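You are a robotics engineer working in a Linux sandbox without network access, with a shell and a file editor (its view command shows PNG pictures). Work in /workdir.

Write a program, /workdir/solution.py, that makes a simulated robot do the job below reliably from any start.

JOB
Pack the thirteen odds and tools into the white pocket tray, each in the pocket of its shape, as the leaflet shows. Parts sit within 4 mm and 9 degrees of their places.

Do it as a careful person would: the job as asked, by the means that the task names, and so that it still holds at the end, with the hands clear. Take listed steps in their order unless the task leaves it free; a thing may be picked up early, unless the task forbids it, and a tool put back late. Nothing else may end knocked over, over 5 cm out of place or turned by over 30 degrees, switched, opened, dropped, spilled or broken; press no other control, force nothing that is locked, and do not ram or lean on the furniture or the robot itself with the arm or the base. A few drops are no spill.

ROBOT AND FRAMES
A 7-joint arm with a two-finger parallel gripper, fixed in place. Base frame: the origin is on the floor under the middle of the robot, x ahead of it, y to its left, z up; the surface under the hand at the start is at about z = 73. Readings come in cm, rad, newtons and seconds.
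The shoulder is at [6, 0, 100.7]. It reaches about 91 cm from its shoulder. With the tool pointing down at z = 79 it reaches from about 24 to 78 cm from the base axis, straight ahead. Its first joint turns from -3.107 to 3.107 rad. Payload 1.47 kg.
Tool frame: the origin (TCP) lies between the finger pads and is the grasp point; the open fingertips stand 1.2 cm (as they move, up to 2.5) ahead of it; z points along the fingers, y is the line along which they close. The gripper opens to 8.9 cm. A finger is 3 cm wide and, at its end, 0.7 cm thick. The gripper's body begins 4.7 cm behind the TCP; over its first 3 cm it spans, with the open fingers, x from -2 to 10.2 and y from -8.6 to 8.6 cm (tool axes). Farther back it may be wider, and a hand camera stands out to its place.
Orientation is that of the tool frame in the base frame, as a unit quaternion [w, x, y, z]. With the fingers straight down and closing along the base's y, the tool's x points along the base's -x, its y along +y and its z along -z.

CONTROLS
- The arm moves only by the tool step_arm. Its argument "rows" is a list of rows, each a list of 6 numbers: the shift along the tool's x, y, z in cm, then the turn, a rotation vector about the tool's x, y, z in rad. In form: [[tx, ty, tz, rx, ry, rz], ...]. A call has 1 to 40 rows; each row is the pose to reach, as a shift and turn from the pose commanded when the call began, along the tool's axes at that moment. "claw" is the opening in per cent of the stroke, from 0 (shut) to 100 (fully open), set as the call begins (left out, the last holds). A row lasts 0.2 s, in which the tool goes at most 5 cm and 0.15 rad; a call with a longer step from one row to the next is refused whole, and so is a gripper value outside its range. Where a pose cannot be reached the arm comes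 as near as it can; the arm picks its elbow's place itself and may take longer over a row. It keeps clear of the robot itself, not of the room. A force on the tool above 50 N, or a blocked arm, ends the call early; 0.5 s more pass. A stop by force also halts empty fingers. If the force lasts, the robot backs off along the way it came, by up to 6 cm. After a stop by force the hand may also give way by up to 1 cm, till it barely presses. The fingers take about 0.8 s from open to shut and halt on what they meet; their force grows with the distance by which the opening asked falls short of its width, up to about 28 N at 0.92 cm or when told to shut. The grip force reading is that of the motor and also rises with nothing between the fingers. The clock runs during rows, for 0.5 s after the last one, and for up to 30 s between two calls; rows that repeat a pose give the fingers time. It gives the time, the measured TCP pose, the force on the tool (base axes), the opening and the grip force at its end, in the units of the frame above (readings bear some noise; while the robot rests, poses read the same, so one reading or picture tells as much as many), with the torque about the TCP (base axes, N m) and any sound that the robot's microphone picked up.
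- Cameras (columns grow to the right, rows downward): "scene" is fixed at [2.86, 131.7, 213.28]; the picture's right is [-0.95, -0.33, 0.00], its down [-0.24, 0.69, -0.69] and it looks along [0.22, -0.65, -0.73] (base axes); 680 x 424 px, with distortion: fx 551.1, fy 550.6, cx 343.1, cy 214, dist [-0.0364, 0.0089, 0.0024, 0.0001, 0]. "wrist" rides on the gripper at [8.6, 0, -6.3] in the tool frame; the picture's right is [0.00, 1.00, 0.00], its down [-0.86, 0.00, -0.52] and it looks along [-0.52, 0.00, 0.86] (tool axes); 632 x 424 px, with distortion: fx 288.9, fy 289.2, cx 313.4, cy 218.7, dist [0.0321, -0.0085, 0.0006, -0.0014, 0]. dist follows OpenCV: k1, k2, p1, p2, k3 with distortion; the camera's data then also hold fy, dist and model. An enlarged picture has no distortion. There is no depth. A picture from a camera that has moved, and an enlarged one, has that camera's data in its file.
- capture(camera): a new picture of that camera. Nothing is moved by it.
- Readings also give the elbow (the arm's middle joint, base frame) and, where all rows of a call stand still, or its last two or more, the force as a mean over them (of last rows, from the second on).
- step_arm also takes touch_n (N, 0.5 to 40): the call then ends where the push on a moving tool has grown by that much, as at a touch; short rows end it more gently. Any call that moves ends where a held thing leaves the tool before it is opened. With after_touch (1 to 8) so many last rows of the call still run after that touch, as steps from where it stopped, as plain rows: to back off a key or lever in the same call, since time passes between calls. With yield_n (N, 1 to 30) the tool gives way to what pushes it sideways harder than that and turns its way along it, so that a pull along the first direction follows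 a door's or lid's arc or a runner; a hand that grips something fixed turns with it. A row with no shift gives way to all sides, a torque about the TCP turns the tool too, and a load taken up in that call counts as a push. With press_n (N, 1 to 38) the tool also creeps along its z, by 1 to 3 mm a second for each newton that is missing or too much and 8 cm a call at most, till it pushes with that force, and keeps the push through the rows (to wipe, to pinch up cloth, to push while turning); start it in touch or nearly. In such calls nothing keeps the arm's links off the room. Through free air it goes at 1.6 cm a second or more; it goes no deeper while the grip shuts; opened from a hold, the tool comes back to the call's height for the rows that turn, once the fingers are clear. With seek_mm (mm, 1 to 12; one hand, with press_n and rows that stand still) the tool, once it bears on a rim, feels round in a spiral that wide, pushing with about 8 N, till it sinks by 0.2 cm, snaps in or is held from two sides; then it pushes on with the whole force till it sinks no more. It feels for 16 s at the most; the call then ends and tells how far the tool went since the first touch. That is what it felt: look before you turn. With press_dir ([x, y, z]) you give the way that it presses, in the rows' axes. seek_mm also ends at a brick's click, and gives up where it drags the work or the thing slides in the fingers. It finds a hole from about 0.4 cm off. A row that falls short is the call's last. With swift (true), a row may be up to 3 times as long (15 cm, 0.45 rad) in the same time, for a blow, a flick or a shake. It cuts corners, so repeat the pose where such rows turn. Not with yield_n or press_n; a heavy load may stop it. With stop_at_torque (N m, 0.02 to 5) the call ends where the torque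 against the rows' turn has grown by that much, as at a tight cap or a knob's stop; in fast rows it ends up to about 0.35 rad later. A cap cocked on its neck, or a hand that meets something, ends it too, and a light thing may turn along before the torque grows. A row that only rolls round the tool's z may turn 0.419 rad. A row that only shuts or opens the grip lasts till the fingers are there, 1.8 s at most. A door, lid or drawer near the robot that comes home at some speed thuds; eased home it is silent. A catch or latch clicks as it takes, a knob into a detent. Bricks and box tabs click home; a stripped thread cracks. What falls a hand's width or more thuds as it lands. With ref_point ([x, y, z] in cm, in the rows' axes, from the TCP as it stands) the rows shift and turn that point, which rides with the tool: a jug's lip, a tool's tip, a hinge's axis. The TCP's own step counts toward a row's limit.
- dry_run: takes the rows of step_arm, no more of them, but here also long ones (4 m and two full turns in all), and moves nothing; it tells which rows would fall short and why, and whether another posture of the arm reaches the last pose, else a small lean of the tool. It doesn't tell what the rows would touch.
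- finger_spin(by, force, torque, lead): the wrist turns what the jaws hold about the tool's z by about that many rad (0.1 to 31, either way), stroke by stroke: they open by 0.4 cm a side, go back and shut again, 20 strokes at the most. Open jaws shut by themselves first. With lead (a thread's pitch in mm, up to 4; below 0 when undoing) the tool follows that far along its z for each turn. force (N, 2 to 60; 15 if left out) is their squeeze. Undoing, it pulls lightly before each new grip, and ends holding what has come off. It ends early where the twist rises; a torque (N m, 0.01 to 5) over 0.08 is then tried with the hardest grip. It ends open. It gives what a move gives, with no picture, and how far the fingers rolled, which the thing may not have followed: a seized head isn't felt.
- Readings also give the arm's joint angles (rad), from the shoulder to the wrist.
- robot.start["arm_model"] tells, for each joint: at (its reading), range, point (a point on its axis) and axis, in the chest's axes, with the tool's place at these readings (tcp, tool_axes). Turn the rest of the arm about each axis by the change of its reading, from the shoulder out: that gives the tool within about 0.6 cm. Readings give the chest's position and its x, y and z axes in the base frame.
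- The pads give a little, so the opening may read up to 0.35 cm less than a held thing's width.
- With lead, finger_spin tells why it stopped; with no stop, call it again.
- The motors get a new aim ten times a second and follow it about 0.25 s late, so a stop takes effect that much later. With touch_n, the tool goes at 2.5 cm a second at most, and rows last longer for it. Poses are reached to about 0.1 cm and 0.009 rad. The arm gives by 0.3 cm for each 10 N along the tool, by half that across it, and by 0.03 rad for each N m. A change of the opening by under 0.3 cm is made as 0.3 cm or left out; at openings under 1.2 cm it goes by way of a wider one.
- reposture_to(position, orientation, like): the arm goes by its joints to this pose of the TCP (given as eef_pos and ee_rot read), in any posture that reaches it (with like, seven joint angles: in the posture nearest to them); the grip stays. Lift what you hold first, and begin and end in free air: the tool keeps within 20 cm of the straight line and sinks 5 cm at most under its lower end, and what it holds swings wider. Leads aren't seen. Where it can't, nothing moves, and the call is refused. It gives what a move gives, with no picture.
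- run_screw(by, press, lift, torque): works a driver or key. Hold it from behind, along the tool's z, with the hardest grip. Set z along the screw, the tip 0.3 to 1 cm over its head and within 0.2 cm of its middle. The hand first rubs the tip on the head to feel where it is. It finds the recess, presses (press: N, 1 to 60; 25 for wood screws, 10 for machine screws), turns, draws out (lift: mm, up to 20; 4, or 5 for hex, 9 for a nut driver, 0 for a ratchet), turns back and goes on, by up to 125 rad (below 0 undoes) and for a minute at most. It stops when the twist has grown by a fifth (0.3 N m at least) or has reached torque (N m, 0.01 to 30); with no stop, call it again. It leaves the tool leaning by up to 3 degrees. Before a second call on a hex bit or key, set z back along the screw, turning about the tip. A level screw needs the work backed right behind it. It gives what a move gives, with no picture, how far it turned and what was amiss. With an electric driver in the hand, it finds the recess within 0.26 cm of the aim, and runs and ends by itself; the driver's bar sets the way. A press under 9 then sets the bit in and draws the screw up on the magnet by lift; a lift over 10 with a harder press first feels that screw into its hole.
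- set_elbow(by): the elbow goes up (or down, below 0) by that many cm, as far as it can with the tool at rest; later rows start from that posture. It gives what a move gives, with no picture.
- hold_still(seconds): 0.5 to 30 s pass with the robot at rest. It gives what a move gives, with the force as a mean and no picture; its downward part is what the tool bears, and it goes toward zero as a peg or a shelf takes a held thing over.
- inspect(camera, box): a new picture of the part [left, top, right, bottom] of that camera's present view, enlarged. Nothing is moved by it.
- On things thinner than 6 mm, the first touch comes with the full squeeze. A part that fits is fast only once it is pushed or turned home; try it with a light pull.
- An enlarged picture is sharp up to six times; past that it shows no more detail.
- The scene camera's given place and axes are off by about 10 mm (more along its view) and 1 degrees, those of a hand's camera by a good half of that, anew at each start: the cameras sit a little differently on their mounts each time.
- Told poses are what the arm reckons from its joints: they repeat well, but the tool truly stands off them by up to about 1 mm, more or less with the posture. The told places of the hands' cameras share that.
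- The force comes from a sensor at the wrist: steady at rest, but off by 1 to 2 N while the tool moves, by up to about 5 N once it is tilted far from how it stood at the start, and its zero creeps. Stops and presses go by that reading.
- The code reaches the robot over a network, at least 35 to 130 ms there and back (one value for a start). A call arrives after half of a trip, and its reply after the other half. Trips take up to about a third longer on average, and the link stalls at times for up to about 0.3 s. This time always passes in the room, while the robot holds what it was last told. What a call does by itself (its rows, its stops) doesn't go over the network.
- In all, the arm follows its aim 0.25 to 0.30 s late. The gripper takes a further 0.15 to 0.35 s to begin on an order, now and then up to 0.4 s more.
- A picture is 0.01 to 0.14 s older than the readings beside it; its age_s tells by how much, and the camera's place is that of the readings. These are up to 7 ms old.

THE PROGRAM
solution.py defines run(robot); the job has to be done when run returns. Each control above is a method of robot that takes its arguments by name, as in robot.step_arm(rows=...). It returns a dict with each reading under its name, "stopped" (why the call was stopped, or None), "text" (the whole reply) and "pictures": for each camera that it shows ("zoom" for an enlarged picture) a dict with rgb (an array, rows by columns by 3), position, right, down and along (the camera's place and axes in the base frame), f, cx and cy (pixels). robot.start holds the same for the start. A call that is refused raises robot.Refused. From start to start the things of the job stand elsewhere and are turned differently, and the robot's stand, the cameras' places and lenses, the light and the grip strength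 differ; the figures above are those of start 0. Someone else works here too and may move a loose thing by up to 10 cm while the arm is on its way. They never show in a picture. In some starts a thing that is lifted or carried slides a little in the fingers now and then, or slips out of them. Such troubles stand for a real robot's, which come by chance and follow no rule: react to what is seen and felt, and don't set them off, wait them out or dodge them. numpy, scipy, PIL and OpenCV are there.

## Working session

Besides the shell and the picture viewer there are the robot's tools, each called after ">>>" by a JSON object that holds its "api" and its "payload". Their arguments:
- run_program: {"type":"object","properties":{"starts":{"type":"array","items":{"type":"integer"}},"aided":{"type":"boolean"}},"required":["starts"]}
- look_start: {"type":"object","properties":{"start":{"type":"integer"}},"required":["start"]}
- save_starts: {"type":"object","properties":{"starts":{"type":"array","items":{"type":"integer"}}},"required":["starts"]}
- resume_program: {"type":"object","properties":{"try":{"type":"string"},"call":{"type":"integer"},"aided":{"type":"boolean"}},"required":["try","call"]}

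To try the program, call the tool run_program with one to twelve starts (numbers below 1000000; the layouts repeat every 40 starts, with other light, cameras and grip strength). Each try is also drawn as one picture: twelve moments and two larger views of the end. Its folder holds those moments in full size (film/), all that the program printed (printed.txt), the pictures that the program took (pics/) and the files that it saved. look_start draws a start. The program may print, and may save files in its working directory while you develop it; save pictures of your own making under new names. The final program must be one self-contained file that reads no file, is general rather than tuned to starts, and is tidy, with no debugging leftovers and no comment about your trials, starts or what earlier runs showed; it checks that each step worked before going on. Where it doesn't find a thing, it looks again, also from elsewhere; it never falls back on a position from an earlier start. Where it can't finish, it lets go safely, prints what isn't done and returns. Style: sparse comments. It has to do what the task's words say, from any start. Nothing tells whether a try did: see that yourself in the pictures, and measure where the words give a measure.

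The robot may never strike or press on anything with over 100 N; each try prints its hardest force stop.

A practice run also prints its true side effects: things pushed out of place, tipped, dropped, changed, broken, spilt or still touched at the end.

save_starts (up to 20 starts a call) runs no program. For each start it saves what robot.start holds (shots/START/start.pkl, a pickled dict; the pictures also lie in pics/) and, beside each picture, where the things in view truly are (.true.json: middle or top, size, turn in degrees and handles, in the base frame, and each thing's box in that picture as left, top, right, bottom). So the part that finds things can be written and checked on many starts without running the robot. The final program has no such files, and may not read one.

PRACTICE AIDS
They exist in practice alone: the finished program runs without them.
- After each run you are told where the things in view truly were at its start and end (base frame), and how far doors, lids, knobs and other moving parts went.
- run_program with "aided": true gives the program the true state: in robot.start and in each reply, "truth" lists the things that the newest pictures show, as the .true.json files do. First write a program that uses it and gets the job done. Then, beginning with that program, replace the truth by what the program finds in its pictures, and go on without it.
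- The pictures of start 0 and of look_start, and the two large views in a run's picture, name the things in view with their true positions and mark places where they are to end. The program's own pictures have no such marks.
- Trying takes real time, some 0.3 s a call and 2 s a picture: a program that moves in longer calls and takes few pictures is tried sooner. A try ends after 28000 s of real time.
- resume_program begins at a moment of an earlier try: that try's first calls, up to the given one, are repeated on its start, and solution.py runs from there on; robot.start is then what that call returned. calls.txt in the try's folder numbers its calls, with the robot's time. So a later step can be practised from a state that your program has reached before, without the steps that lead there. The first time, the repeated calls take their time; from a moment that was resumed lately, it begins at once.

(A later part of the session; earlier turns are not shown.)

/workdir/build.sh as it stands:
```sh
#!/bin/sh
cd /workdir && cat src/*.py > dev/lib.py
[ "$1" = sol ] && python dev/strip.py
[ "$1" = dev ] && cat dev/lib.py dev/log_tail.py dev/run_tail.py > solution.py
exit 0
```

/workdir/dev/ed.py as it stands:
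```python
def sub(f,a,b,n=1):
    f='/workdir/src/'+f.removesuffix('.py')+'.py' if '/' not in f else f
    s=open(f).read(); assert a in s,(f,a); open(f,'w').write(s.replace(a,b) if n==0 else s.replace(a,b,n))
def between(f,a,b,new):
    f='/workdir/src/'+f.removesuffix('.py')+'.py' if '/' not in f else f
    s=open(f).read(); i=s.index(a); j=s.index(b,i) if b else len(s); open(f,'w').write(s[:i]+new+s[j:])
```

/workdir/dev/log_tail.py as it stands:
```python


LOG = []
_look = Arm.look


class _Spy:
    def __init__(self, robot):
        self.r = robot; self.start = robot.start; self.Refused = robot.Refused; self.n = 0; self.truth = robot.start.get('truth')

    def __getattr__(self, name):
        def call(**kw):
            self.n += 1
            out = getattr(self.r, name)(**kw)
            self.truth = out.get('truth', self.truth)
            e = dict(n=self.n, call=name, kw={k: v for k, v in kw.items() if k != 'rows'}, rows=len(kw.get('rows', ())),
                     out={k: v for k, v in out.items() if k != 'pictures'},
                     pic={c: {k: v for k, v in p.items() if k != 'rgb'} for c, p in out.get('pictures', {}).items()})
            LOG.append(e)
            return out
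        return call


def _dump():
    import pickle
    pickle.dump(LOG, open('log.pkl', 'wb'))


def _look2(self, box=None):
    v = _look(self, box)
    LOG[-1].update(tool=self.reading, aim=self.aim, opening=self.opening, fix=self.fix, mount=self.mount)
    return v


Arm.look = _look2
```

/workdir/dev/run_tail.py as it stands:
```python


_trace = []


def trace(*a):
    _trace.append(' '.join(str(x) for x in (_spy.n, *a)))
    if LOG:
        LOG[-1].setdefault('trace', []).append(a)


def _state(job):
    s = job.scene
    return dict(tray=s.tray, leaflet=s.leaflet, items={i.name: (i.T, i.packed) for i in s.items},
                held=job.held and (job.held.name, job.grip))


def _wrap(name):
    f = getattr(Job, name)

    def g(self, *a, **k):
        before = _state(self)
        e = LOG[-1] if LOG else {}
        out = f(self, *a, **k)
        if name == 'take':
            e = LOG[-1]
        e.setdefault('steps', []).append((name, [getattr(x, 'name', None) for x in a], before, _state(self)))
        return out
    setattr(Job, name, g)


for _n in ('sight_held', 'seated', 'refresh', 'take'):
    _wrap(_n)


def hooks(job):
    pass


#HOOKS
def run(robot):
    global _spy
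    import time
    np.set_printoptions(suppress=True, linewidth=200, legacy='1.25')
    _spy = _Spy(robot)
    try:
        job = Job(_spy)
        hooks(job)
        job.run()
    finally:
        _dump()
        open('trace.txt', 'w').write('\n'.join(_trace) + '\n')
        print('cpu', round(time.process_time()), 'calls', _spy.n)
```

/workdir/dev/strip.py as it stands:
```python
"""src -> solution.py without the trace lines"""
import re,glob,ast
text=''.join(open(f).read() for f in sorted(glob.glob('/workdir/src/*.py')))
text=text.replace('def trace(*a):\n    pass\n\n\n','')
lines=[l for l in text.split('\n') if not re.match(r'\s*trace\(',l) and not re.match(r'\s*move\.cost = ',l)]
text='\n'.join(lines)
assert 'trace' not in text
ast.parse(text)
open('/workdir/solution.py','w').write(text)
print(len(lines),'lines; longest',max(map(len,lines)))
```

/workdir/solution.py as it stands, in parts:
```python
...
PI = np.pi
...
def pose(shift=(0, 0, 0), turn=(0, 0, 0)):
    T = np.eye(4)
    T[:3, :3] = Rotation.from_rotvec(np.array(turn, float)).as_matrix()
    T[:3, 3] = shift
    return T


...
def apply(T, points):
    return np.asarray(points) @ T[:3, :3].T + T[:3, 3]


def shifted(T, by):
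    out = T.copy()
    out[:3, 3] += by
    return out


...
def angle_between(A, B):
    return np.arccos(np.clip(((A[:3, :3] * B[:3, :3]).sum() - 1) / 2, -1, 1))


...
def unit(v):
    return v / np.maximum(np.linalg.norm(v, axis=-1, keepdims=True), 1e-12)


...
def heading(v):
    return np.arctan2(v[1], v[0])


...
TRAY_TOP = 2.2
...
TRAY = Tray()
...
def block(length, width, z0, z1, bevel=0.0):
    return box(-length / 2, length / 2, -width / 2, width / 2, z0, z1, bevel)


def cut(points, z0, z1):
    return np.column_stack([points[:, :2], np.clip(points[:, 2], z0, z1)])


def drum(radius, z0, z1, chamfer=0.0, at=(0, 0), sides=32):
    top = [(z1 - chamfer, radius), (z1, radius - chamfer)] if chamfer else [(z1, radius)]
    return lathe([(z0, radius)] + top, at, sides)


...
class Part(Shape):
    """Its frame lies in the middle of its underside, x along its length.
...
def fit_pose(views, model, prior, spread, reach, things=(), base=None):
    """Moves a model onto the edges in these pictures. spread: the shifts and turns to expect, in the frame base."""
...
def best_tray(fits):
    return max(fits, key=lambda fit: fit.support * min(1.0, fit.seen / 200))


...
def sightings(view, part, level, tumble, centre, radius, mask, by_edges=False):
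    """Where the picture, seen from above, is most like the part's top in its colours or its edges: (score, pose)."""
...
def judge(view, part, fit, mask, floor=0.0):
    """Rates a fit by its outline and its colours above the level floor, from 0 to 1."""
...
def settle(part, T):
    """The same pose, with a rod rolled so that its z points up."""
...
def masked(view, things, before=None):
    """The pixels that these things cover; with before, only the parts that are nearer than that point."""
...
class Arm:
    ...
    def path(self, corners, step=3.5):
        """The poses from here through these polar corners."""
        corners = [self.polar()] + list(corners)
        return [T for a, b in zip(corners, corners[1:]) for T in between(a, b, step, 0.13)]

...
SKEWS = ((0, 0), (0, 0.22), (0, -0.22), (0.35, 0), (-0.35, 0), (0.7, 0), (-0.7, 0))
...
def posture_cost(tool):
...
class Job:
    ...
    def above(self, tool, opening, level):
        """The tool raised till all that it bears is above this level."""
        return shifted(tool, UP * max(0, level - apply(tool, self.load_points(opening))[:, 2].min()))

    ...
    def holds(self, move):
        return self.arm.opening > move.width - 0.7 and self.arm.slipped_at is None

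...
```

```bash
cd /workdir && ./build.sh sol && wc -l solution.py && awk 'length>125{print FILENAME":"FNR": "length}' solution.py && grep -n -i "trace\|truth\|open(\|pickle\|debug" solution.py; python -m pyflakes solution.py 2>&1 | head; sed -n 1,235p solution.py
```

```text
2010 lines; longest 132
2009 solution.py
solution.py:368: 126
solution.py:749: 131
solution.py:870: 131
solution.py:1055: 126
solution.py:1303: 126
solution.py:1321: 128
solution.py:1383: 132
solution.py:1386: 128
solution.py:1885: 128
python3.13: No module named pyflakes
"""Packs thirteen odds and tools into the pocket tray, in the leaflet's order. Lengths are in cm."""
import copy
import functools
import itertools

import cv2
import numpy as np
from scipy.ndimage import gaussian_filter, maximum_filter
from scipy.optimize import least_squares
from scipy.spatial import ConvexHull
from scipy.spatial.transform import Rotation

PI = np.pi
UP = np.array([0.0, 0.0, 1.0])
SHOULDER = np.array([6.0, 0.0, 100.7])


# ---------------------------------------------------------------- geometry

def pose(shift=(0, 0, 0), turn=(0, 0, 0)):
    T = np.eye(4)
    T[:3, :3] = Rotation.from_rotvec(np.array(turn, float)).as_matrix()
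    T[:3, 3] = shift
    return T


def frame(x, y, z, origin):
    T = np.eye(4)
    u, _, v = np.linalg.svd(np.column_stack([x, y, z]))
    T[:3, :3] = u @ v
    T[:3, 3] = origin
    return T


def inv(T):
    out = np.eye(4)
    out[:3, :3] = T[:3, :3].T
    out[:3, 3] = -T[:3, :3].T @ T[:3, 3]
    return out


def apply(T, points):
    return np.asarray(points) @ T[:3, :3].T + T[:3, 3]


def shifted(T, by):
    out = T.copy()
    out[:3, 3] += by
    return out


def upright(T, z):
    return pose((*T[:2, 3], z), (0, 0, heading(T[:3, 0])))


def turn_of(T):
    return Rotation.from_matrix(T[:3, :3]).as_rotvec()


def angle_between(A, B):
    return np.arccos(np.clip(((A[:3, :3] * B[:3, :3]).sum() - 1) / 2, -1, 1))


def alike(A, B):
    return np.linalg.norm((A - B)[:3, 3]) < 3 and angle_between(A, B) < 0.23


def unit(v):
    return v / np.maximum(np.linalg.norm(v, axis=-1, keepdims=True), 1e-12)


def wrap(angle, period=2 * PI):
    return (angle + period / 2) % period - period / 2


def heading(v):
    return np.arctan2(v[1], v[0])


def box(x0, x1, y0, y1, z0, z1, bevel=0.0):
    """Corner points of a box, its edges rounded by bevel."""
    signs = np.array(list(itertools.product((-1, 1), repeat=3)))
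    low, high = np.array([x0, y0, z0]), np.array([x1, y1, z1])
    inner = (low + high) / 2 + signs * ((high - low) / 2 - bevel)
    if not bevel:
        return inner
    fan = unit(np.array(list(itertools.product((0.0, 1.0), repeat=3))[1:]))
    return (inner[:, None] + bevel * signs[:, None] * fan).reshape(-1, 3)


def lathe(profile, at=(0, 0), sides=32):
    """Points of an upright turned shape; profile lists (height, radius)."""
    a = np.arange(sides) * 2 * PI / sides
    grow = 1 + (PI / sides) ** 2 / 3
    return np.vstack([np.column_stack([at[0] + r * grow * np.cos(a), at[1] + r * grow * np.sin(a), np.full(sides, h)])
                      for h, r in profile])


def rod(profile, height, sides=24):
    """The same, lying along x at this height."""
    return lathe(profile, (0, height), sides)[:, [2, 0, 1]]


class Shape:
    """A union of convex solids, each given as (colour, points)."""

    def __init__(self, solids):
        self.colours = np.array([COLOURS.index(c) for c, _ in solids])
        self.points = np.vstack([p for _, p in solids])
        planes, edges, triangles, self.first = [], [], [], []
        n_points = n_planes = 0
        for k, (_, points) in enumerate(solids):
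            hull = ConvexHull(points)
            own, face = np.unique(np.round(hull.equations, 5) + 0.0, axis=0, return_inverse=True)
            face = face.ravel() + n_planes
            stout = np.sort(np.ptp(points, axis=0))[1] > 0.5  # thin shafts glint, so their edges mislead
            for t, (corners, beside) in enumerate(zip(hull.simplices + n_points, hull.neighbors)):
                triangles.append([*corners, face[t], k])
                edges += [[corners[(j + 1) % 3], corners[(j + 2) % 3], face[t], face[o], k]
                          for j, o in enumerate(beside) if stout and face[t] < face[o]]
            planes.append(own)
            self.first.append(n_planes)
            n_points += len(points)
            n_planes += len(own)
        self.planes, self.edges, self.triangles = np.vstack(planes), np.array(edges), np.array(triangles)
        self.sharp = (self.planes[self.edges[:, 2], :3] * self.planes[self.edges[:, 3], :3]).sum(1) < 0.85
        self.low, self.high = self.points.min(0), self.points.max(0)
        self.middle = (self.low + self.high) / 2
        self.radius = np.linalg.norm(self.points - self.middle, axis=1).max()

    def distance(self, points):
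        """A lower bound of each point's distance to the shape, below 0 inside."""
        height = points @ self.planes[:, :3].T + self.planes[:, 3]
        return np.maximum.reduceat(height, self.first, axis=1).min(1)

    def cast(self, origin, rays, grow=0.0):
        """Where each ray first meets the shape, in ray lengths (inf if nowhere), and which solid."""
        height = (self.planes[:, :3] @ origin + self.planes[:, 3] - grow).astype(np.float32)
        rate = (rays @ self.planes[:, :3].T).astype(np.float32)
        rate[rate == 0] = 1e-9
        t = -height / rate
        enter = np.maximum.reduceat(np.where(rate < 0, t, 0), self.first, axis=1)
        leave = np.minimum.reduceat(np.where(rate > 0, t, np.inf), self.first, axis=1)
        enter[enter >= leave] = np.inf
        return enter.min(1), enter.argmin(1)

    def skin(self, count):
        """Evenly spread surface points, with their normals and solids."""
        a, b, c = (self.points[self.triangles[:, i]] for i in range(3))
        area = np.cumsum(np.linalg.norm(np.cross(b - a, c - a), axis=1))
        i = np.arange(count) + 0.5
        t = np.searchsorted(area, i / count * area[-1])
        u, v = np.sqrt(i * 0.7548776662 % 1)[:, None], (i * 0.5698402910 % 1)[:, None]
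        points = a[t] * (1 - u) + u * (b[t] * (1 - v) + c[t] * v)
        normals = self.planes[self.triangles[t, 3], :3]
        free = self.distance(points + 0.004 * normals) > 0
        return points[free], normals[free], self.triangles[t[free], 4]

    def outline(self, eye, focal, count):
        """Visible points where the colour changes: place, direction across, colours behind and ahead."""
        facing = self.planes[:, :3] @ eye + self.planes[:, 3] > 0
        one, two = facing[self.edges[:, 2]], facing[self.edges[:, 3]]
        edges = self.edges[(one != two) | (one & self.sharp)]
        a, b = self.points[edges[:, 0]], self.points[edges[:, 1]]
        length = np.linalg.norm(unit(b - eye) - unit(a - eye), axis=1) * focal + 1e-9
        end = np.cumsum(length)
        count = int(np.clip(end[-1] / 1.5, 8, count))
        s = (np.arange(count) + 0.5) / count * end[-1]
        k = np.searchsorted(end, s)
        along = (end[k] - s) / length[k]
        points = b[k] + (a[k] - b[k]) * along[:, None]
        rays = points - eye
        across = unit(np.cross(rays, b[k] - a[k]))
        aside = across * np.maximum(1.2 * np.linalg.norm(rays, axis=1, keepdims=True) / focal, 0.04)
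        seen = self.cast(eye, rays, -0.004)[0] > 1
        t, solid = self.cast(eye, np.vstack([rays - aside, rays + aside]))
        solid = np.where(np.isfinite(t), solid, -1).reshape(2, -1)
        colour = np.append(self.colours, -1)[solid]
        keep = seen & (colour[0] != colour[1]) & (solid == edges[k, 4]).any(0)
        return points[keep], across[keep], colour[:, keep]


# ---------------------------------------------------------------- colours

# How each material looks on faces that point sideways, and on those that point up.
SWATCHES = {
    "green": ("0e120e 0d1a0f 163a1c 2b4b2f 256230", "286b35 3c8b4a 4fa25d 63af6d 7bc27f"),
    "steel": ("414b41 404b4a 6d5a52 676d6a", "596156 8a8984 8b9098 d2d3d2"),
    "black": ("090a08 0d110e 0e1110 211f1c 222a23", "1c1d1d 232a24 33312f 425776 727473"),
    "red": ("5c1117 4f2a27 652325 a9242f", "dc2f40 df3947 d84851"),
    "white": ("3f463e 4b4d40 6c6f62 8e9595 a1a294", "e9e5d3 ece9e0 e8edee"),
    "blue": ("12254b 202f40 1b3d84 2a426f", "22438a 2c59b6 4168bc 556fb7"),
    "brick": ("3b1f1a 3e2523 472a23 52423c", "743e34 7c4a45 8e5347 a48379"),
    "orange": ("4b260d 55351e 6c3612 aa5b21", "c76c2a cf8049 dfa579"),
    "yellow": ("695a28 7e681a ae9432 c5a321", "d9b128 e9c73a f5d353"),
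    "iron": ("1f201d 212727 262a24 383832", "424647 4c4946 525444 6a603a 7b7873"),
    "wine": ("3e1516 3a1b18 3b2721 53181d 423930", "752329 64312d 803a3e b58280"),
    "gold": ("532a14 573e1c 623627 5c4d24", "896f36 907f55 c2a65d f3f59e ededcb"),
    "teal": ("0d2422 0d2e2f 163c39 233b34", "143e3b 195456 356056 256a65 5e7564"),
    "copper": ("482912 433120 404233 895731", "7b4120 77583e bf7342 dc9f6d"),
    "navy": ("0e131e 141c2f 1a242e 222c2f 303e37", "202a4b 2c3351 404d51 474d63 7b7f86"),
    "can": ("3a463d 43514c 495747 525a52 73746f", "706f69 878d93 929290 dddfdd"),
}
COLOURS = list(SWATCHES)
CELLS = (14, 30, 30)


def colour_place(rgb):
    """Brightness and two hues, on scales where one unit is about as telling everywhere."""
    log = np.log(rgb + np.float32(15))
    bright = np.log(rgb.mean(-1) + np.float32(10)) * 4 - 9
    return [bright] + [np.arcsinh((log[..., k] - log[..., 1]) / 0.15) * 4 + 15 for k in (0, 2)]


def colour_cell(rgb):
    return np.ravel_multi_index([v.astype(np.int32) for v in colour_place(rgb)], CELLS, mode="clip")


def blur_cells(share, width=(0.7, 0.7, 0.7)):
    return gaussian_filter(share.reshape(CELLS), width, mode="constant").ravel()


def likelihood(swatches):
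    rgb = np.array([list(bytes.fromhex(word)) for word in swatches.split()], np.float32)
    share = np.bincount(colour_cell(rgb), minlength=np.prod(CELLS)) / len(rgb)
    return 0.8 * blur_cells(share, (1.2, 1.1, 1.1)) + 0.2 * blur_cells(share, (2.0, 2.2, 2.2))


PALETTE = np.array([[likelihood(swatches) for swatches in pair] for pair in SWATCHES.values()])


# ---------------------------------------------------------------- the tray and the leaflet

TRAY_TOP = 2.2
```

```bash
cd /workdir && awk 'length>122{print FNR": "$0}' solution.py
```

```text
368: TRANSFORMER = Part("block", [("iron", block(3.96, 2.96, 0, 3.14)), ("yellow", cut(block(2.56, 2.97, 2, 3.6, 0.38), 3.14, 4))],
388: AERIAL = Part("drum", [("steel", lathe([(0, 1.15), (1.0, 1.15), (1.6, 0.7)])), ("black", drum(0.6, 1.6, 7, 0.1, sides=20))],
645:     return best_tray(fit_pose([view], TRAY, T, (2, 2, 1.5, 0.02, 0.02, 0.1), 0.9, [(part, T @ seat) for part, seat in load])
749:     yaws = np.arange(0, 2 * PI / turns - 0.01, PI / (40 if part.radius > 7 else 20 if part.radius > 5 else 12)) if turns else [0.0]
870:     by_edges = sorted((guess for tumble in tumbles for guess in sightings(view, part, level, tumble, tray[:3, 3], 19, mask, True)),
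1055:     profile = ((0, 0), (0, 0.7), (1.3, 0), (1.3, 1.05), (2.5, 1.05), (3.6, 1.1), (4.4, 1.9), (5.3, 3.9), (6, 4.9), (7.5, 4.9))
1303:         skews = [(turn, lean) for turn, lean in SKEWS if (not turn or part.turns == 1) and (not lean or part.kind == "block")]
1321:                     holds[key] = hand, [(cost + np.abs(skew) @ (6, 24) + posture_cost(pick) + 0.2 * angle_between(present, pick)
1327:                     cost = (extra + posture_cost(place) + 0.1 * width + 0.1 * angle_between(T @ hand, place) + 16 * end_lean
1383:                 tool = pose(top + lead * unit(way), tilt * outward) @ pose(turn=(0, 0, heading(way) + turn)) @ pose(turn=(PI, 0, 0))
1386:                     options.append((cost - gain + abs(np.sin(turn)) + 8 * tilt + 0.2 * angle_between(present, tool), tool, way))
1867:             miss = np.linalg.norm((apply(target, item.part.points) - apply(item.T, item.part.points))[:, :2], axis=1).max()
1885:             goal = self.above(shifted(arm.aim, np.r_[(origin @ move.hand - arm.aim)[:2, 3], -99]), move.width, self.scene.table)
1907:             return max(judge(view, part, fit, masked(view, things, apply(fit.T, part.middle)), scene.table + TRAY_TOP).rating
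```

```bash
cd /workdir && python - <<'E'
import sys; sys.path.insert(0,'dev')
from ed import *
sub('b_parts','''TRANSFORMER = Part("block", [("iron", block(3.96, 2.96, 0, 3.14)), ("yellow", cut(''','''TRANSFORMER = Part("block", [("iron", block(3.96, 2.96, 0, 3.14)),
                             ("yellow", cut(''')
sub('b_parts','''(1.6, 0.7)])), ("black", drum(0.6, 1.6, 7, 0.1, sides=20))],
              (0,) * 6, 0)''','''(1.6, 0.7)])),
                       ("black", drum(0.6, 1.6, 7, 0.1, sides=20))], (0,) * 6, 0)''')
sub('c_wtable','''    return best_tray(fit_pose([view], TRAY, T, (2, 2, 1.5, 0.02, 0.02, 0.1), 0.9, [(part, T @ seat) for part, seat in load])
''','''    spread = (2, 2, 1.5, 0.02, 0.02, 0.1)
    return best_tray(fit_pose([view], TRAY, T, spread, 0.9, [(part, T @ seat) for part, seat in load])
''')
sub('c_zfind','''    yaws = np.arange(0, 2 * PI / turns - 0.01, PI / (40 if part.radius > 7 else 20 if part.radius > 5 else 12)) if turns else [0.0]
''','''    step = PI / (40 if part.radius > 7 else 20 if part.radius > 5 else 12)
    yaws = np.arange(0, 2 * PI / turns - 0.01, step) if turns else [0.0]
''')
sub('c_zfind','''    by_edges = sorted((guess for tumble in tumbles for guess in sightings(view, part, level, tumble, tray[:3, 3], 19, mask, True)),
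                      key=lambda guess: -guess[0])
''','''    by_edges = sorted((guess for tumble in tumbles
                       for guess in sightings(view, part, level, tumble, tray[:3, 3], 19, mask, True)),
                      key=lambda guess: -guess[0])
''')
sub('e_plan','''(2.5, 1.05), (3.6, 1.1), (4.4, 1.9), (5.3, 3.9)''','''(2.5, 1.05), (3.6, 1.1),
               (4.4, 1.9), (5.3, 3.9)''')
sub('e_plan','''for turn, lean in SKEWS if (not turn''','''for turn, lean in SKEWS
                 if (not turn''')
sub('e_plan','''                    holds[key] = hand, [(cost + np.abs(skew) @ (6, 24) + posture_cost(pick) + 0.2 * angle_between(present, pick)
''','''                    holds[key] = hand, [(cost + np.abs(skew) @ (6, 24) + posture_cost(pick)
                                         + 0.2 * angle_between(present, pick)
''')
sub('e_plan','''0.1 * angle_between(T @ hand, place) + 16 * end_lean
                            + sum(''','''0.1 * angle_between(T @ hand, place)
                            + 16 * end_lean + sum(''')
sub('e_plan','''                tool = pose(top + lead * unit(way), tilt * outward) @ pose(turn=(0, 0, heading(way) + turn)) @ pose(turn=(PI, 0, 0))
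''','''                tool = (pose(top + lead * unit(way), tilt * outward) @ pose(turn=(0, 0, heading(way) + turn))
                        @ pose(turn=(PI, 0, 0)))
''')
sub('e_plan','''                    options.append((cost - gain + abs(np.sin(turn)) + 8 * tilt + 0.2 * angle_between(present, tool), tool, way))
''','''                    cost += abs(np.sin(turn)) + 8 * tilt + 0.2 * angle_between(present, tool)
                    options.append((cost - gain, tool, way))
''')
sub('f_job','''            miss = np.linalg.norm((apply(target, item.part.points) - apply(item.T, item.part.points))[:, :2], axis=1).max()
''','''            miss = np.linalg.norm(apply(target - item.T, item.part.points)[:, :2], axis=1).max()
''')
sub('f_job','''            goal = self.above(shifted(arm.aim, np.r_[(origin @ move.hand - arm.aim)[:2, 3], -99]), move.width, self.scene.table)
''','''            below = shifted(arm.aim, np.r_[(origin @ move.hand - arm.aim)[:2, 3], -99])
            goal = self.above(below, move.width, self.scene.table)
''')
sub('f_job','''            return max(judge(view, part, fit, masked(view, things, apply(fit.T, part.middle)), scene.table + TRAY_TOP).rating
                       for view in views), settle(part, fit.T)
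''','''            middle, floor = apply(fit.T, part.middle), scene.table + TRAY_TOP
            best = max(judge(view, part, fit, masked(view, things, middle), floor).rating for view in views)
            return best, settle(part, fit.T)
''')
E
./build.sh sol && cp solution.py dev/sol_035.py && python -c "
import importlib.util as u;s=u.spec_from_file_location('s','solution.py');m=u.module_from_spec(s);s.loader.exec_module(m);print('ok')"
```

```text
2021 lines; longest 122
ok
```

>>> {"api": "run_program", "payload": {"starts": [204,205,206,208,209,211]}}

```text
start 204: the program ran to its end; ended at 549 s after 418 calls; force stops 0; side effects: none; picture: runs/035_start204/film.png
truly, at the start (base frame, cm): white pocket tray middle [52.6, 34.4, 74.1], turned -44.0 degrees; green screwdriver middle [31.9, 63.1, 74.2], turned -136.0 degrees; short red brush middle [67.5, 17.2, 73.9], turned -130.0 degrees; blue marker middle [34.0, 51.0, 74.0], turned 140.0 degrees; porcelain fuse holder middle [41.0, 20.4, 74.2], turned -5.0 degrees; orange timer middle [78.2, 17.7, 74.5], turned -17.0 degrees; round black buzzer middle [58.0, 11.2, 74.0], turned -52.0 degrees; white phone charger middle [18.1, 41.2, 74.4], turned 49.0 degrees; yellow transformer middle [67.0, 2.1, 74.8], turned -120.0 degrees; dark red scent bottle middle [60.4, 51.6, 76.4], turned -4.0 degrees; teal block battery middle [51.1, 59.1, 75.4], turned -74.0 degrees; tall blue capacitor middle [22.0, 36.1, 75.1], turned 155.0 degrees; tall blue capacitor middle [52.9, 8.2, 75.1], turned -29.0 degrees; round silver motor middle [26.5, 43.2, 75.6], turned 117.0 degrees
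truly, at the end (base frame, cm): white pocket tray middle [52.6, 34.4, 74.1], turned -44.0 degrees; green screwdriver middle [42.8, 32.6, 75.1], turned -42.0 degrees; short red brush middle [54.9, 26.8, 75.3], turned -44.0 degrees; blue marker middle [44.6, 36.8, 75.3], turned -43.0 degrees; porcelain fuse holder middle [53.9, 21.9, 75.2], turned 136.0 degrees; orange timer middle [45.7, 42.8, 75.6], turned -14.0 degrees; round black buzzer middle [51.0, 37.7, 75.2], turned -50.0 degrees; white phone charger middle [56.3, 32.6, 75.4], turned -44.0 degrees; yellow transformer middle [61.6, 27.6, 75.7], turned -44.0 degrees; dark red scent bottle middle [49.8, 47.4, 77.0], turned -44.0 degrees; teal block battery middle [53.9, 43.4, 76.0], turned 46.0 degrees; tall blue capacitor middle [61.5, 36.2, 75.7], turned 135.0 degrees; tall blue capacitor middle [57.8, 39.9, 75.7], turned -43.0 degrees; round silver motor middle [65.9, 32.1, 76.2], turned 118.0 degrees; leaflet middle [79.6, 54.0, 86.3], turned -48.0 degrees

start 205: the program ran to its end; ended at 527 s after 394 calls; force stops 0; side effects: none; picture: runs/035_start205/film.png
truly, at the start (base frame, cm): white pocket tray middle [52.1, 26.1, 74.1], turned -48.0 degrees; green screwdriver middle [19.1, 46.2, 74.2], turned -139.0 degrees; short red brush middle [73.3, -8.6, 73.9], turned 55.0 degrees; blue marker middle [21.9, 35.7, 74.0], turned 120.0 degrees; porcelain fuse holder middle [71.2, -2.6, 74.2], turned -139.0 degrees; orange timer middle [68.5, 11.6, 74.5], turned 78.0 degrees; round black buzzer middle [84.1, 16.9, 74.0], turned 144.0 degrees; white phone charger middle [35.1, 44.7, 74.4], turned 78.0 degrees; yellow transformer middle [57.9, 0.7, 74.8], turned 55.0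 degrees; dark red scent bottle middle [43.7, 48.2, 76.4], turned -48.0 degrees; teal block battery middle [34.7, 56.3, 75.4], turned -140.0 degrees; tall blue capacitor middle [27.3, 25.8, 75.1], turned 165.0 degrees; tall blue capacitor middle [88.7, 6.6, 75.1], turned 179.0 degrees; round silver motor middle [39.4, 12.2, 75.6], turned -66.0 degrees; stub aerial middle [13.8, 52.0, 76.5], turned -45.0 degrees; brass thumb nut middle [3.2, 54.1, 73.7], turned -45.0 degrees
truly, at the end (base frame, cm): white pocket tray middle [52.1, 26.1, 74.1], turned -48.0 degrees; green screwdriver middle [42.1, 25.1, 75.1], turned -47.0 degrees; short red brush middle [54.0, 18.1, 75.4], turned -47.0 degrees; blue marker middle [44.1, 29.0, 75.3], turned -48.0 degrees; porcelain fuse holder middle [52.5, 13.6, 75.2], turned 132.0 degrees; orange timer middle [45.7, 34.9, 75.6], turned 72.0 degrees; round black buzzer middle [50.7, 29.6, 75.2], turned 140.0 degrees; white phone charger middle [55.7, 24.0, 75.4], turned -48.0 degrees; yellow transformer middle [60.6, 18.6, 75.7], turned 132.0 degrees; dark red scent bottle middle [50.3, 39.3, 77.0], turned -48.0 degrees; teal block battery middle [54.1, 35.0, 76.0], turned 42.0 degrees; tall blue capacitor middle [61.2, 27.2, 75.7], turned 131.0 degrees; tall blue capacitor middle [57.6, 31.2, 75.7], turned 130.0 degrees; round silver motor middle [65.1, 22.9, 76.2], turned -70.0 degrees; leaflet middle [85.4, 40.8, 86.3], turned -50.0 degrees; stub aerial middle [13.8, 52.0, 76.5], turned -45.0 degrees

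start 206: the program ran to its end; ended at 497 s after 370 calls; force stops 0; side effects: none; picture: runs/035_start206/film.png
truly, at the start (base frame, cm): white pocket tray middle [34.9, 38.1, 74.1], turned -48.0 degrees; green screwdriver middle [10.5, 61.8, 74.2], turned -146.0 degrees; short red brush middle [69.9, 34.5, 73.9], turned 180.0 degrees; blue marker middle [46.2, 53.9, 74.0], turned 118.0 degrees; porcelain fuse holder middle [69.3, 20.6, 74.2], turned 40.0 degrees; orange timer middle [84.2, 38.4, 74.5], turned 121.0 degrees; round black buzzer middle [49.7, 15.3, 74.0], turned -69.0 degrees; white phone charger middle [50.2, 61.9, 74.4], turned 73.0 degrees; yellow transformer middle [56.4, 41.8, 74.8], turned 152.0 degrees; dark red scent bottle middle [54.6, 54.4, 76.4], turned -23.0 degrees; teal block battery middle [15.2, 54.2, 75.4], turned 37.0 degrees; tall blue capacitor middle [33.5, 63.6, 75.1], turned 94.0 degrees; tall blue capacitor middle [63.1, 13.4, 75.1], turned -29.0 degrees; round silver motor middle [8.2, 50.7, 75.6], turned -138.0 degrees
truly, at the end (base frame, cm): white pocket tray middle [34.8, 38.1, 74.1], turned -48.0 degrees; green screwdriver middle [24.8, 37.1, 75.1], turned -49.0 degrees; short red brush middle [36.5, 30.3, 75.3], turned -48.0 degrees; blue marker middle [27.0, 41.0, 75.3], turned -48.0 degrees; porcelain fuse holder middle [35.2, 25.6, 75.2], turned 132.0 degrees; orange timer middle [28.6, 46.9, 75.6], turned 102.0 degrees; round black buzzer middle [33.4, 41.6, 75.2], turned -72.0 degrees; white phone charger middle [38.4, 36.0, 75.4], turned -48.0 degrees; yellow transformer middle [43.2, 30.5, 75.7], turned 131.0 degrees; dark red scent bottle middle [33.1, 51.3, 77.0],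 turned -48.0 degrees; teal block battery middle [36.9, 47.0, 76.0], turned 42.0 degrees; tall blue capacitor middle [40.2, 43.0, 75.7], turned 134.0 degrees; tall blue capacitor middle [43.7, 39.2, 75.7], turned -50.0 degrees; round silver motor middle [47.8, 34.8, 76.2], turned -141.0 degrees; stub aerial middle [3.2, 69.6, 76.5], turned -45.0 degrees

start 208: the program ran to its end; ended at 473 s after 371 calls; force stops 0; side effects: none; picture: runs/035_start208/film.png
truly, at the start (base frame, cm): white pocket tray middle [43.5, 35.0, 74.1], turned -45.0 degrees; green screwdriver middle [25.0, 54.9, 74.2], turned -54.0 degrees; short red brush middle [68.4, 13.2, 73.9], turned 46.0 degrees; blue marker middle [53.9, 47.8, 74.0], turned 122.0 degrees; porcelain fuse holder middle [53.3, 9.0, 74.2], turned 168.0 degrees; orange timer middle [64.3, 36.7, 74.5], turned 30.0 degrees; round black buzzer middle [60.1, 21.7, 74.0], turned 114.0 degrees; white phone charger middle [15.4, 52.6, 74.4], turned 168.0 degrees; yellow transformer middle [75.6, 24.9, 74.8], turned -28.0 degrees; dark red scent bottle middle [42.7, 60.5, 76.4], turned -21.0 degrees; teal block battery middle [19.3, 32.9, 75.4], turned 50.0 degrees; tall blue capacitor middle [12.2, 46.1, 75.1], turned 172.0 degrees; tall blue capacitor middle [30.9, 23.4, 75.1], turned 77.0 degrees; round silver motor middle [33.1, 60.7, 75.6], turned -52.0 degrees
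truly, at the end (base frame, cm): white pocket tray middle [43.5, 35.0, 74.1], turned -45.0 degrees; green screwdriver middle [33.6, 33.5, 75.1], turned -44.0 degrees; short red brush middle [45.7, 27.3, 75.3], turned -45.0 degrees; blue marker middle [35.4, 37.5, 75.3], turned -45.0 degrees; porcelain fuse holder middle [44.5, 22.5, 75.2], turned 135.0 degrees; orange timer middle [36.7, 43.5, 75.6], turned 44.0 degrees; round black buzzer middle [42.0, 38.4, 75.2], turned 114.0 degrees; white phone charger middle [47.3, 33.1, 75.4], turned -45.0 degrees; yellow transformer middle [52.3, 28.0, 75.7], turned -45.0 degrees; dark red scent bottle middle [41.1, 48.0, 77.0], turned -45.0 degrees; teal block battery middle [45.1, 43.9, 76.0], turned 45.0 degrees; tall blue capacitor middle [48.7, 40.1, 75.7], turned 133.0 degrees; tall blue capacitor middle [52.4, 36.7, 75.7], turned 133.0 degrees; round silver motor middle [56.6, 32.4, 76.2], turned -52.0 degrees; leaflet middle [60.2, 62.3, 86.3], turned -45.0 degrees

start 209: the program ran to its end; ended at 545 s after 417 calls; force stops 0; side effects: none; picture: runs/035_start209/film.png
truly, at the start (base frame, cm): white pocket tray middle [43.6, 35.2, 74.1], turned -51.0 degrees; green screwdriver middle [29.8, 70.2, 74.2], turned 46.0 degrees; short red brush middle [56.3, 7.2, 73.9], turned -140.0 degrees; blue marker middle [27.0, 51.9, 74.0], turned 178.0 degrees; porcelain fuse holder middle [56.5, 17.8, 74.2], turned 50.0 degrees; orange timer middle [62.1, 2.0, 74.5], turned -177.0 degrees; round black buzzer middle [65.0, 26.3, 74.0], turned -159.0 degrees; white phone charger middle [22.0, 32.9, 74.4], turned 47.0 degrees; yellow transformer middle [44.4, 11.6, 74.8], turned -61.0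 degrees; dark red scent bottle middle [16.7, 59.0, 76.4], turned 78.0 degrees; teal block battery middle [38.7, 59.3, 75.4], turned -154.0 degrees; tall blue capacitor middle [34.8, 65.7, 75.1], turned 6.0 degrees; tall blue capacitor middle [38.3, 16.5, 75.1], turned 102.0 degrees; round silver motor middle [30.5, 22.0, 75.6], turned -46.0 degrees; stub aerial middle [3.2, 62.6, 76.5], turned -45.0 degrees
truly, at the end (base frame, cm): white pocket tray middle [43.6, 35.2, 74.1], turned -51.0 degrees; green screwdriver middle [33.3, 34.7, 75.1], turned -51.0 degrees; short red brush middle [44.9, 27.3, 75.3], turned -50.0 degrees; blue marker middle [35.9, 38.5, 75.3], turned -51.0 degrees; porcelain fuse holder middle [43.3, 22.7, 75.2], turned 129.0 degrees; orange timer middle [37.6, 44.4, 75.6], turned -141.0 degrees; round black buzzer middle [42.4, 38.7, 75.2], turned -150.0 degrees; white phone charger middle [47.1, 33.0, 75.4], turned -51.0 degrees; yellow transformer middle [51.6, 27.4, 75.7], turned -51.0 degrees; dark red scent bottle middle [42.4, 48.5, 77.0], turned 129.0 degrees; teal block battery middle [46.1, 43.9, 76.0], turned 40.0 degrees; tall blue capacitor middle [52.7, 35.9, 75.7], turned -48.0 degrees; tall blue capacitor middle [49.4, 40.0, 75.7], turned 130.0 degrees; round silver motor middle [56.5, 31.3, 76.2], turned -52.0 degrees; leaflet middle [70.0, 54.6, 86.3], turned -34.0 degrees

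start 211: the program ran to its end; ended at 715 s after 536 calls; force stops 0; side effects: none; picture: runs/035_start211/film.png
truly, at the start (base frame, cm): white pocket tray middle [47.4, 22.4, 74.1], turned -48.0 degrees; green screwdriver middle [31.9, 55.9, 74.2], turned 89.0 degrees; short red brush middle [70.9, 23.1, 73.9], turned -53.0 degrees; blue marker middle [17.4, 42.6, 74.0], turned -45.0 degrees; porcelain fuse holder middle [38.8, 6.0, 74.2], turned -50.0 degrees; orange timer middle [57.1, 0.2, 74.5], turned 129.0 degrees; round black buzzer middle [67.0, -0.1, 74.0], turned 173.0 degrees; white phone charger middle [26.3, 20.3, 74.4], turned 155.0 degrees; yellow transformer middle [74.2, 8.8, 74.8], turned -81.0 degrees; dark red scent bottle middle [39.3, 46.1, 76.4], turned -158.0 degrees; teal block battery middle [24.7, 31.7, 75.4], turned -107.0 degrees; tall blue capacitor middle [7.4, 40.4, 75.1], turned 72.0 degrees; tall blue capacitor middle [77.5, 2.3, 75.1], turned -158.0 degrees; round silver motor middle [21.6, 26.4, 75.6], turned -122.0 degrees; stub aerial middle [6.7, 52.0, 76.5], turned -45.0 degrees; radio front shell middle [14.5, 66.8, 75.2], turned -45.0 degrees
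truly, at the end (base frame, cm): white pocket tray middle [47.4, 22.5, 74.1], turned -48.0 degrees; green screwdriver middle [37.4, 21.4, 75.1], turned -47.0 degrees; short red brush middle [49.2, 14.4, 75.3], turned -47.0 degrees; blue marker middle [39.5, 25.3, 75.3], turned -48.0 degrees; porcelain fuse holder middle [47.8, 9.9, 75.2], turned -47.0 degrees; orange timer middle [41.0, 31.3, 75.6], turned 133.0 degrees; round black buzzer middle [46.0, 26.0, 75.2], turned 171.0 degrees; white phone charger middle [51.0, 20.4, 75.4], turned -48.0 degrees; yellow transformer middle [55.9, 15.0, 75.7], turned -47.0 degrees; dark red scent bottle middle [45.4, 35.6, 77.0], turned 132.0 degrees; teal block battery middle [49.3, 31.3, 76.0], turned 42.0 degrees; tall blue capacitor middle [56.3, 23.7, 75.7], turned 133.0 degrees; tall blue capacitor middle [52.9, 27.6, 75.7], turned 133.0 degrees; round silver motor middle [60.4, 19.2, 76.2], turned -124.0 degrees; leaflet middle [71.6, 47.7, 86.3], turned -38.0 degrees
```

```bash
cd /workdir && ls runs/035_start211 runs/035_start211/film; for s in 204 205 206 208 209 211; do echo $s $(wc -c < runs/035_start$s/printed.txt); done; cat dev/pics.py
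```

```text
runs/035_start211:
calls.txt
film
film.png
pics
printed.txt
solution.py

runs/035_start211/film:
00_0s.png
01_24s.png
02_81s.png
03_106s.png
04_134s.png
05_172s.png
06_227s.png
07_283s.png
08_357s.png
09_441s.png
10_576s.png
11_715s.png
204 0
205 0
206 0
208 0
209 0
211 0
"""sheet of a clean run's pictures by call number: pics.py RUN n1 n2 ..."""
import sys; sys.path.insert(0,'/workdir/dev')
from data import *
def bycall(run):
    calls=[l.split() for l in open(f'/workdir/runs/{run}/calls.txt')]
    ns=[int(c[0]) for c in calls if c[3] in('capture','inspect')]
    fs=sorted([f for f in glob.glob(f'/workdir/runs/{run}/pics/*.png') if '/000_' not in f],key=lambda f:int(f.split('/')[-1].split('_')[0]))
    return dict(zip(ns,fs))
if __name__=='__main__':
    F=bycall(sys.argv[1]); ims=[]
    for n in map(int,sys.argv[2:]):
        im=cv2.imread(F[n])[:,:,::-1].copy(); cv2.putText(im,str(n),(4,26),0,0.9,(255,255,0),2); ims.append(im)
    sheet(ims,4,(380,255))
```

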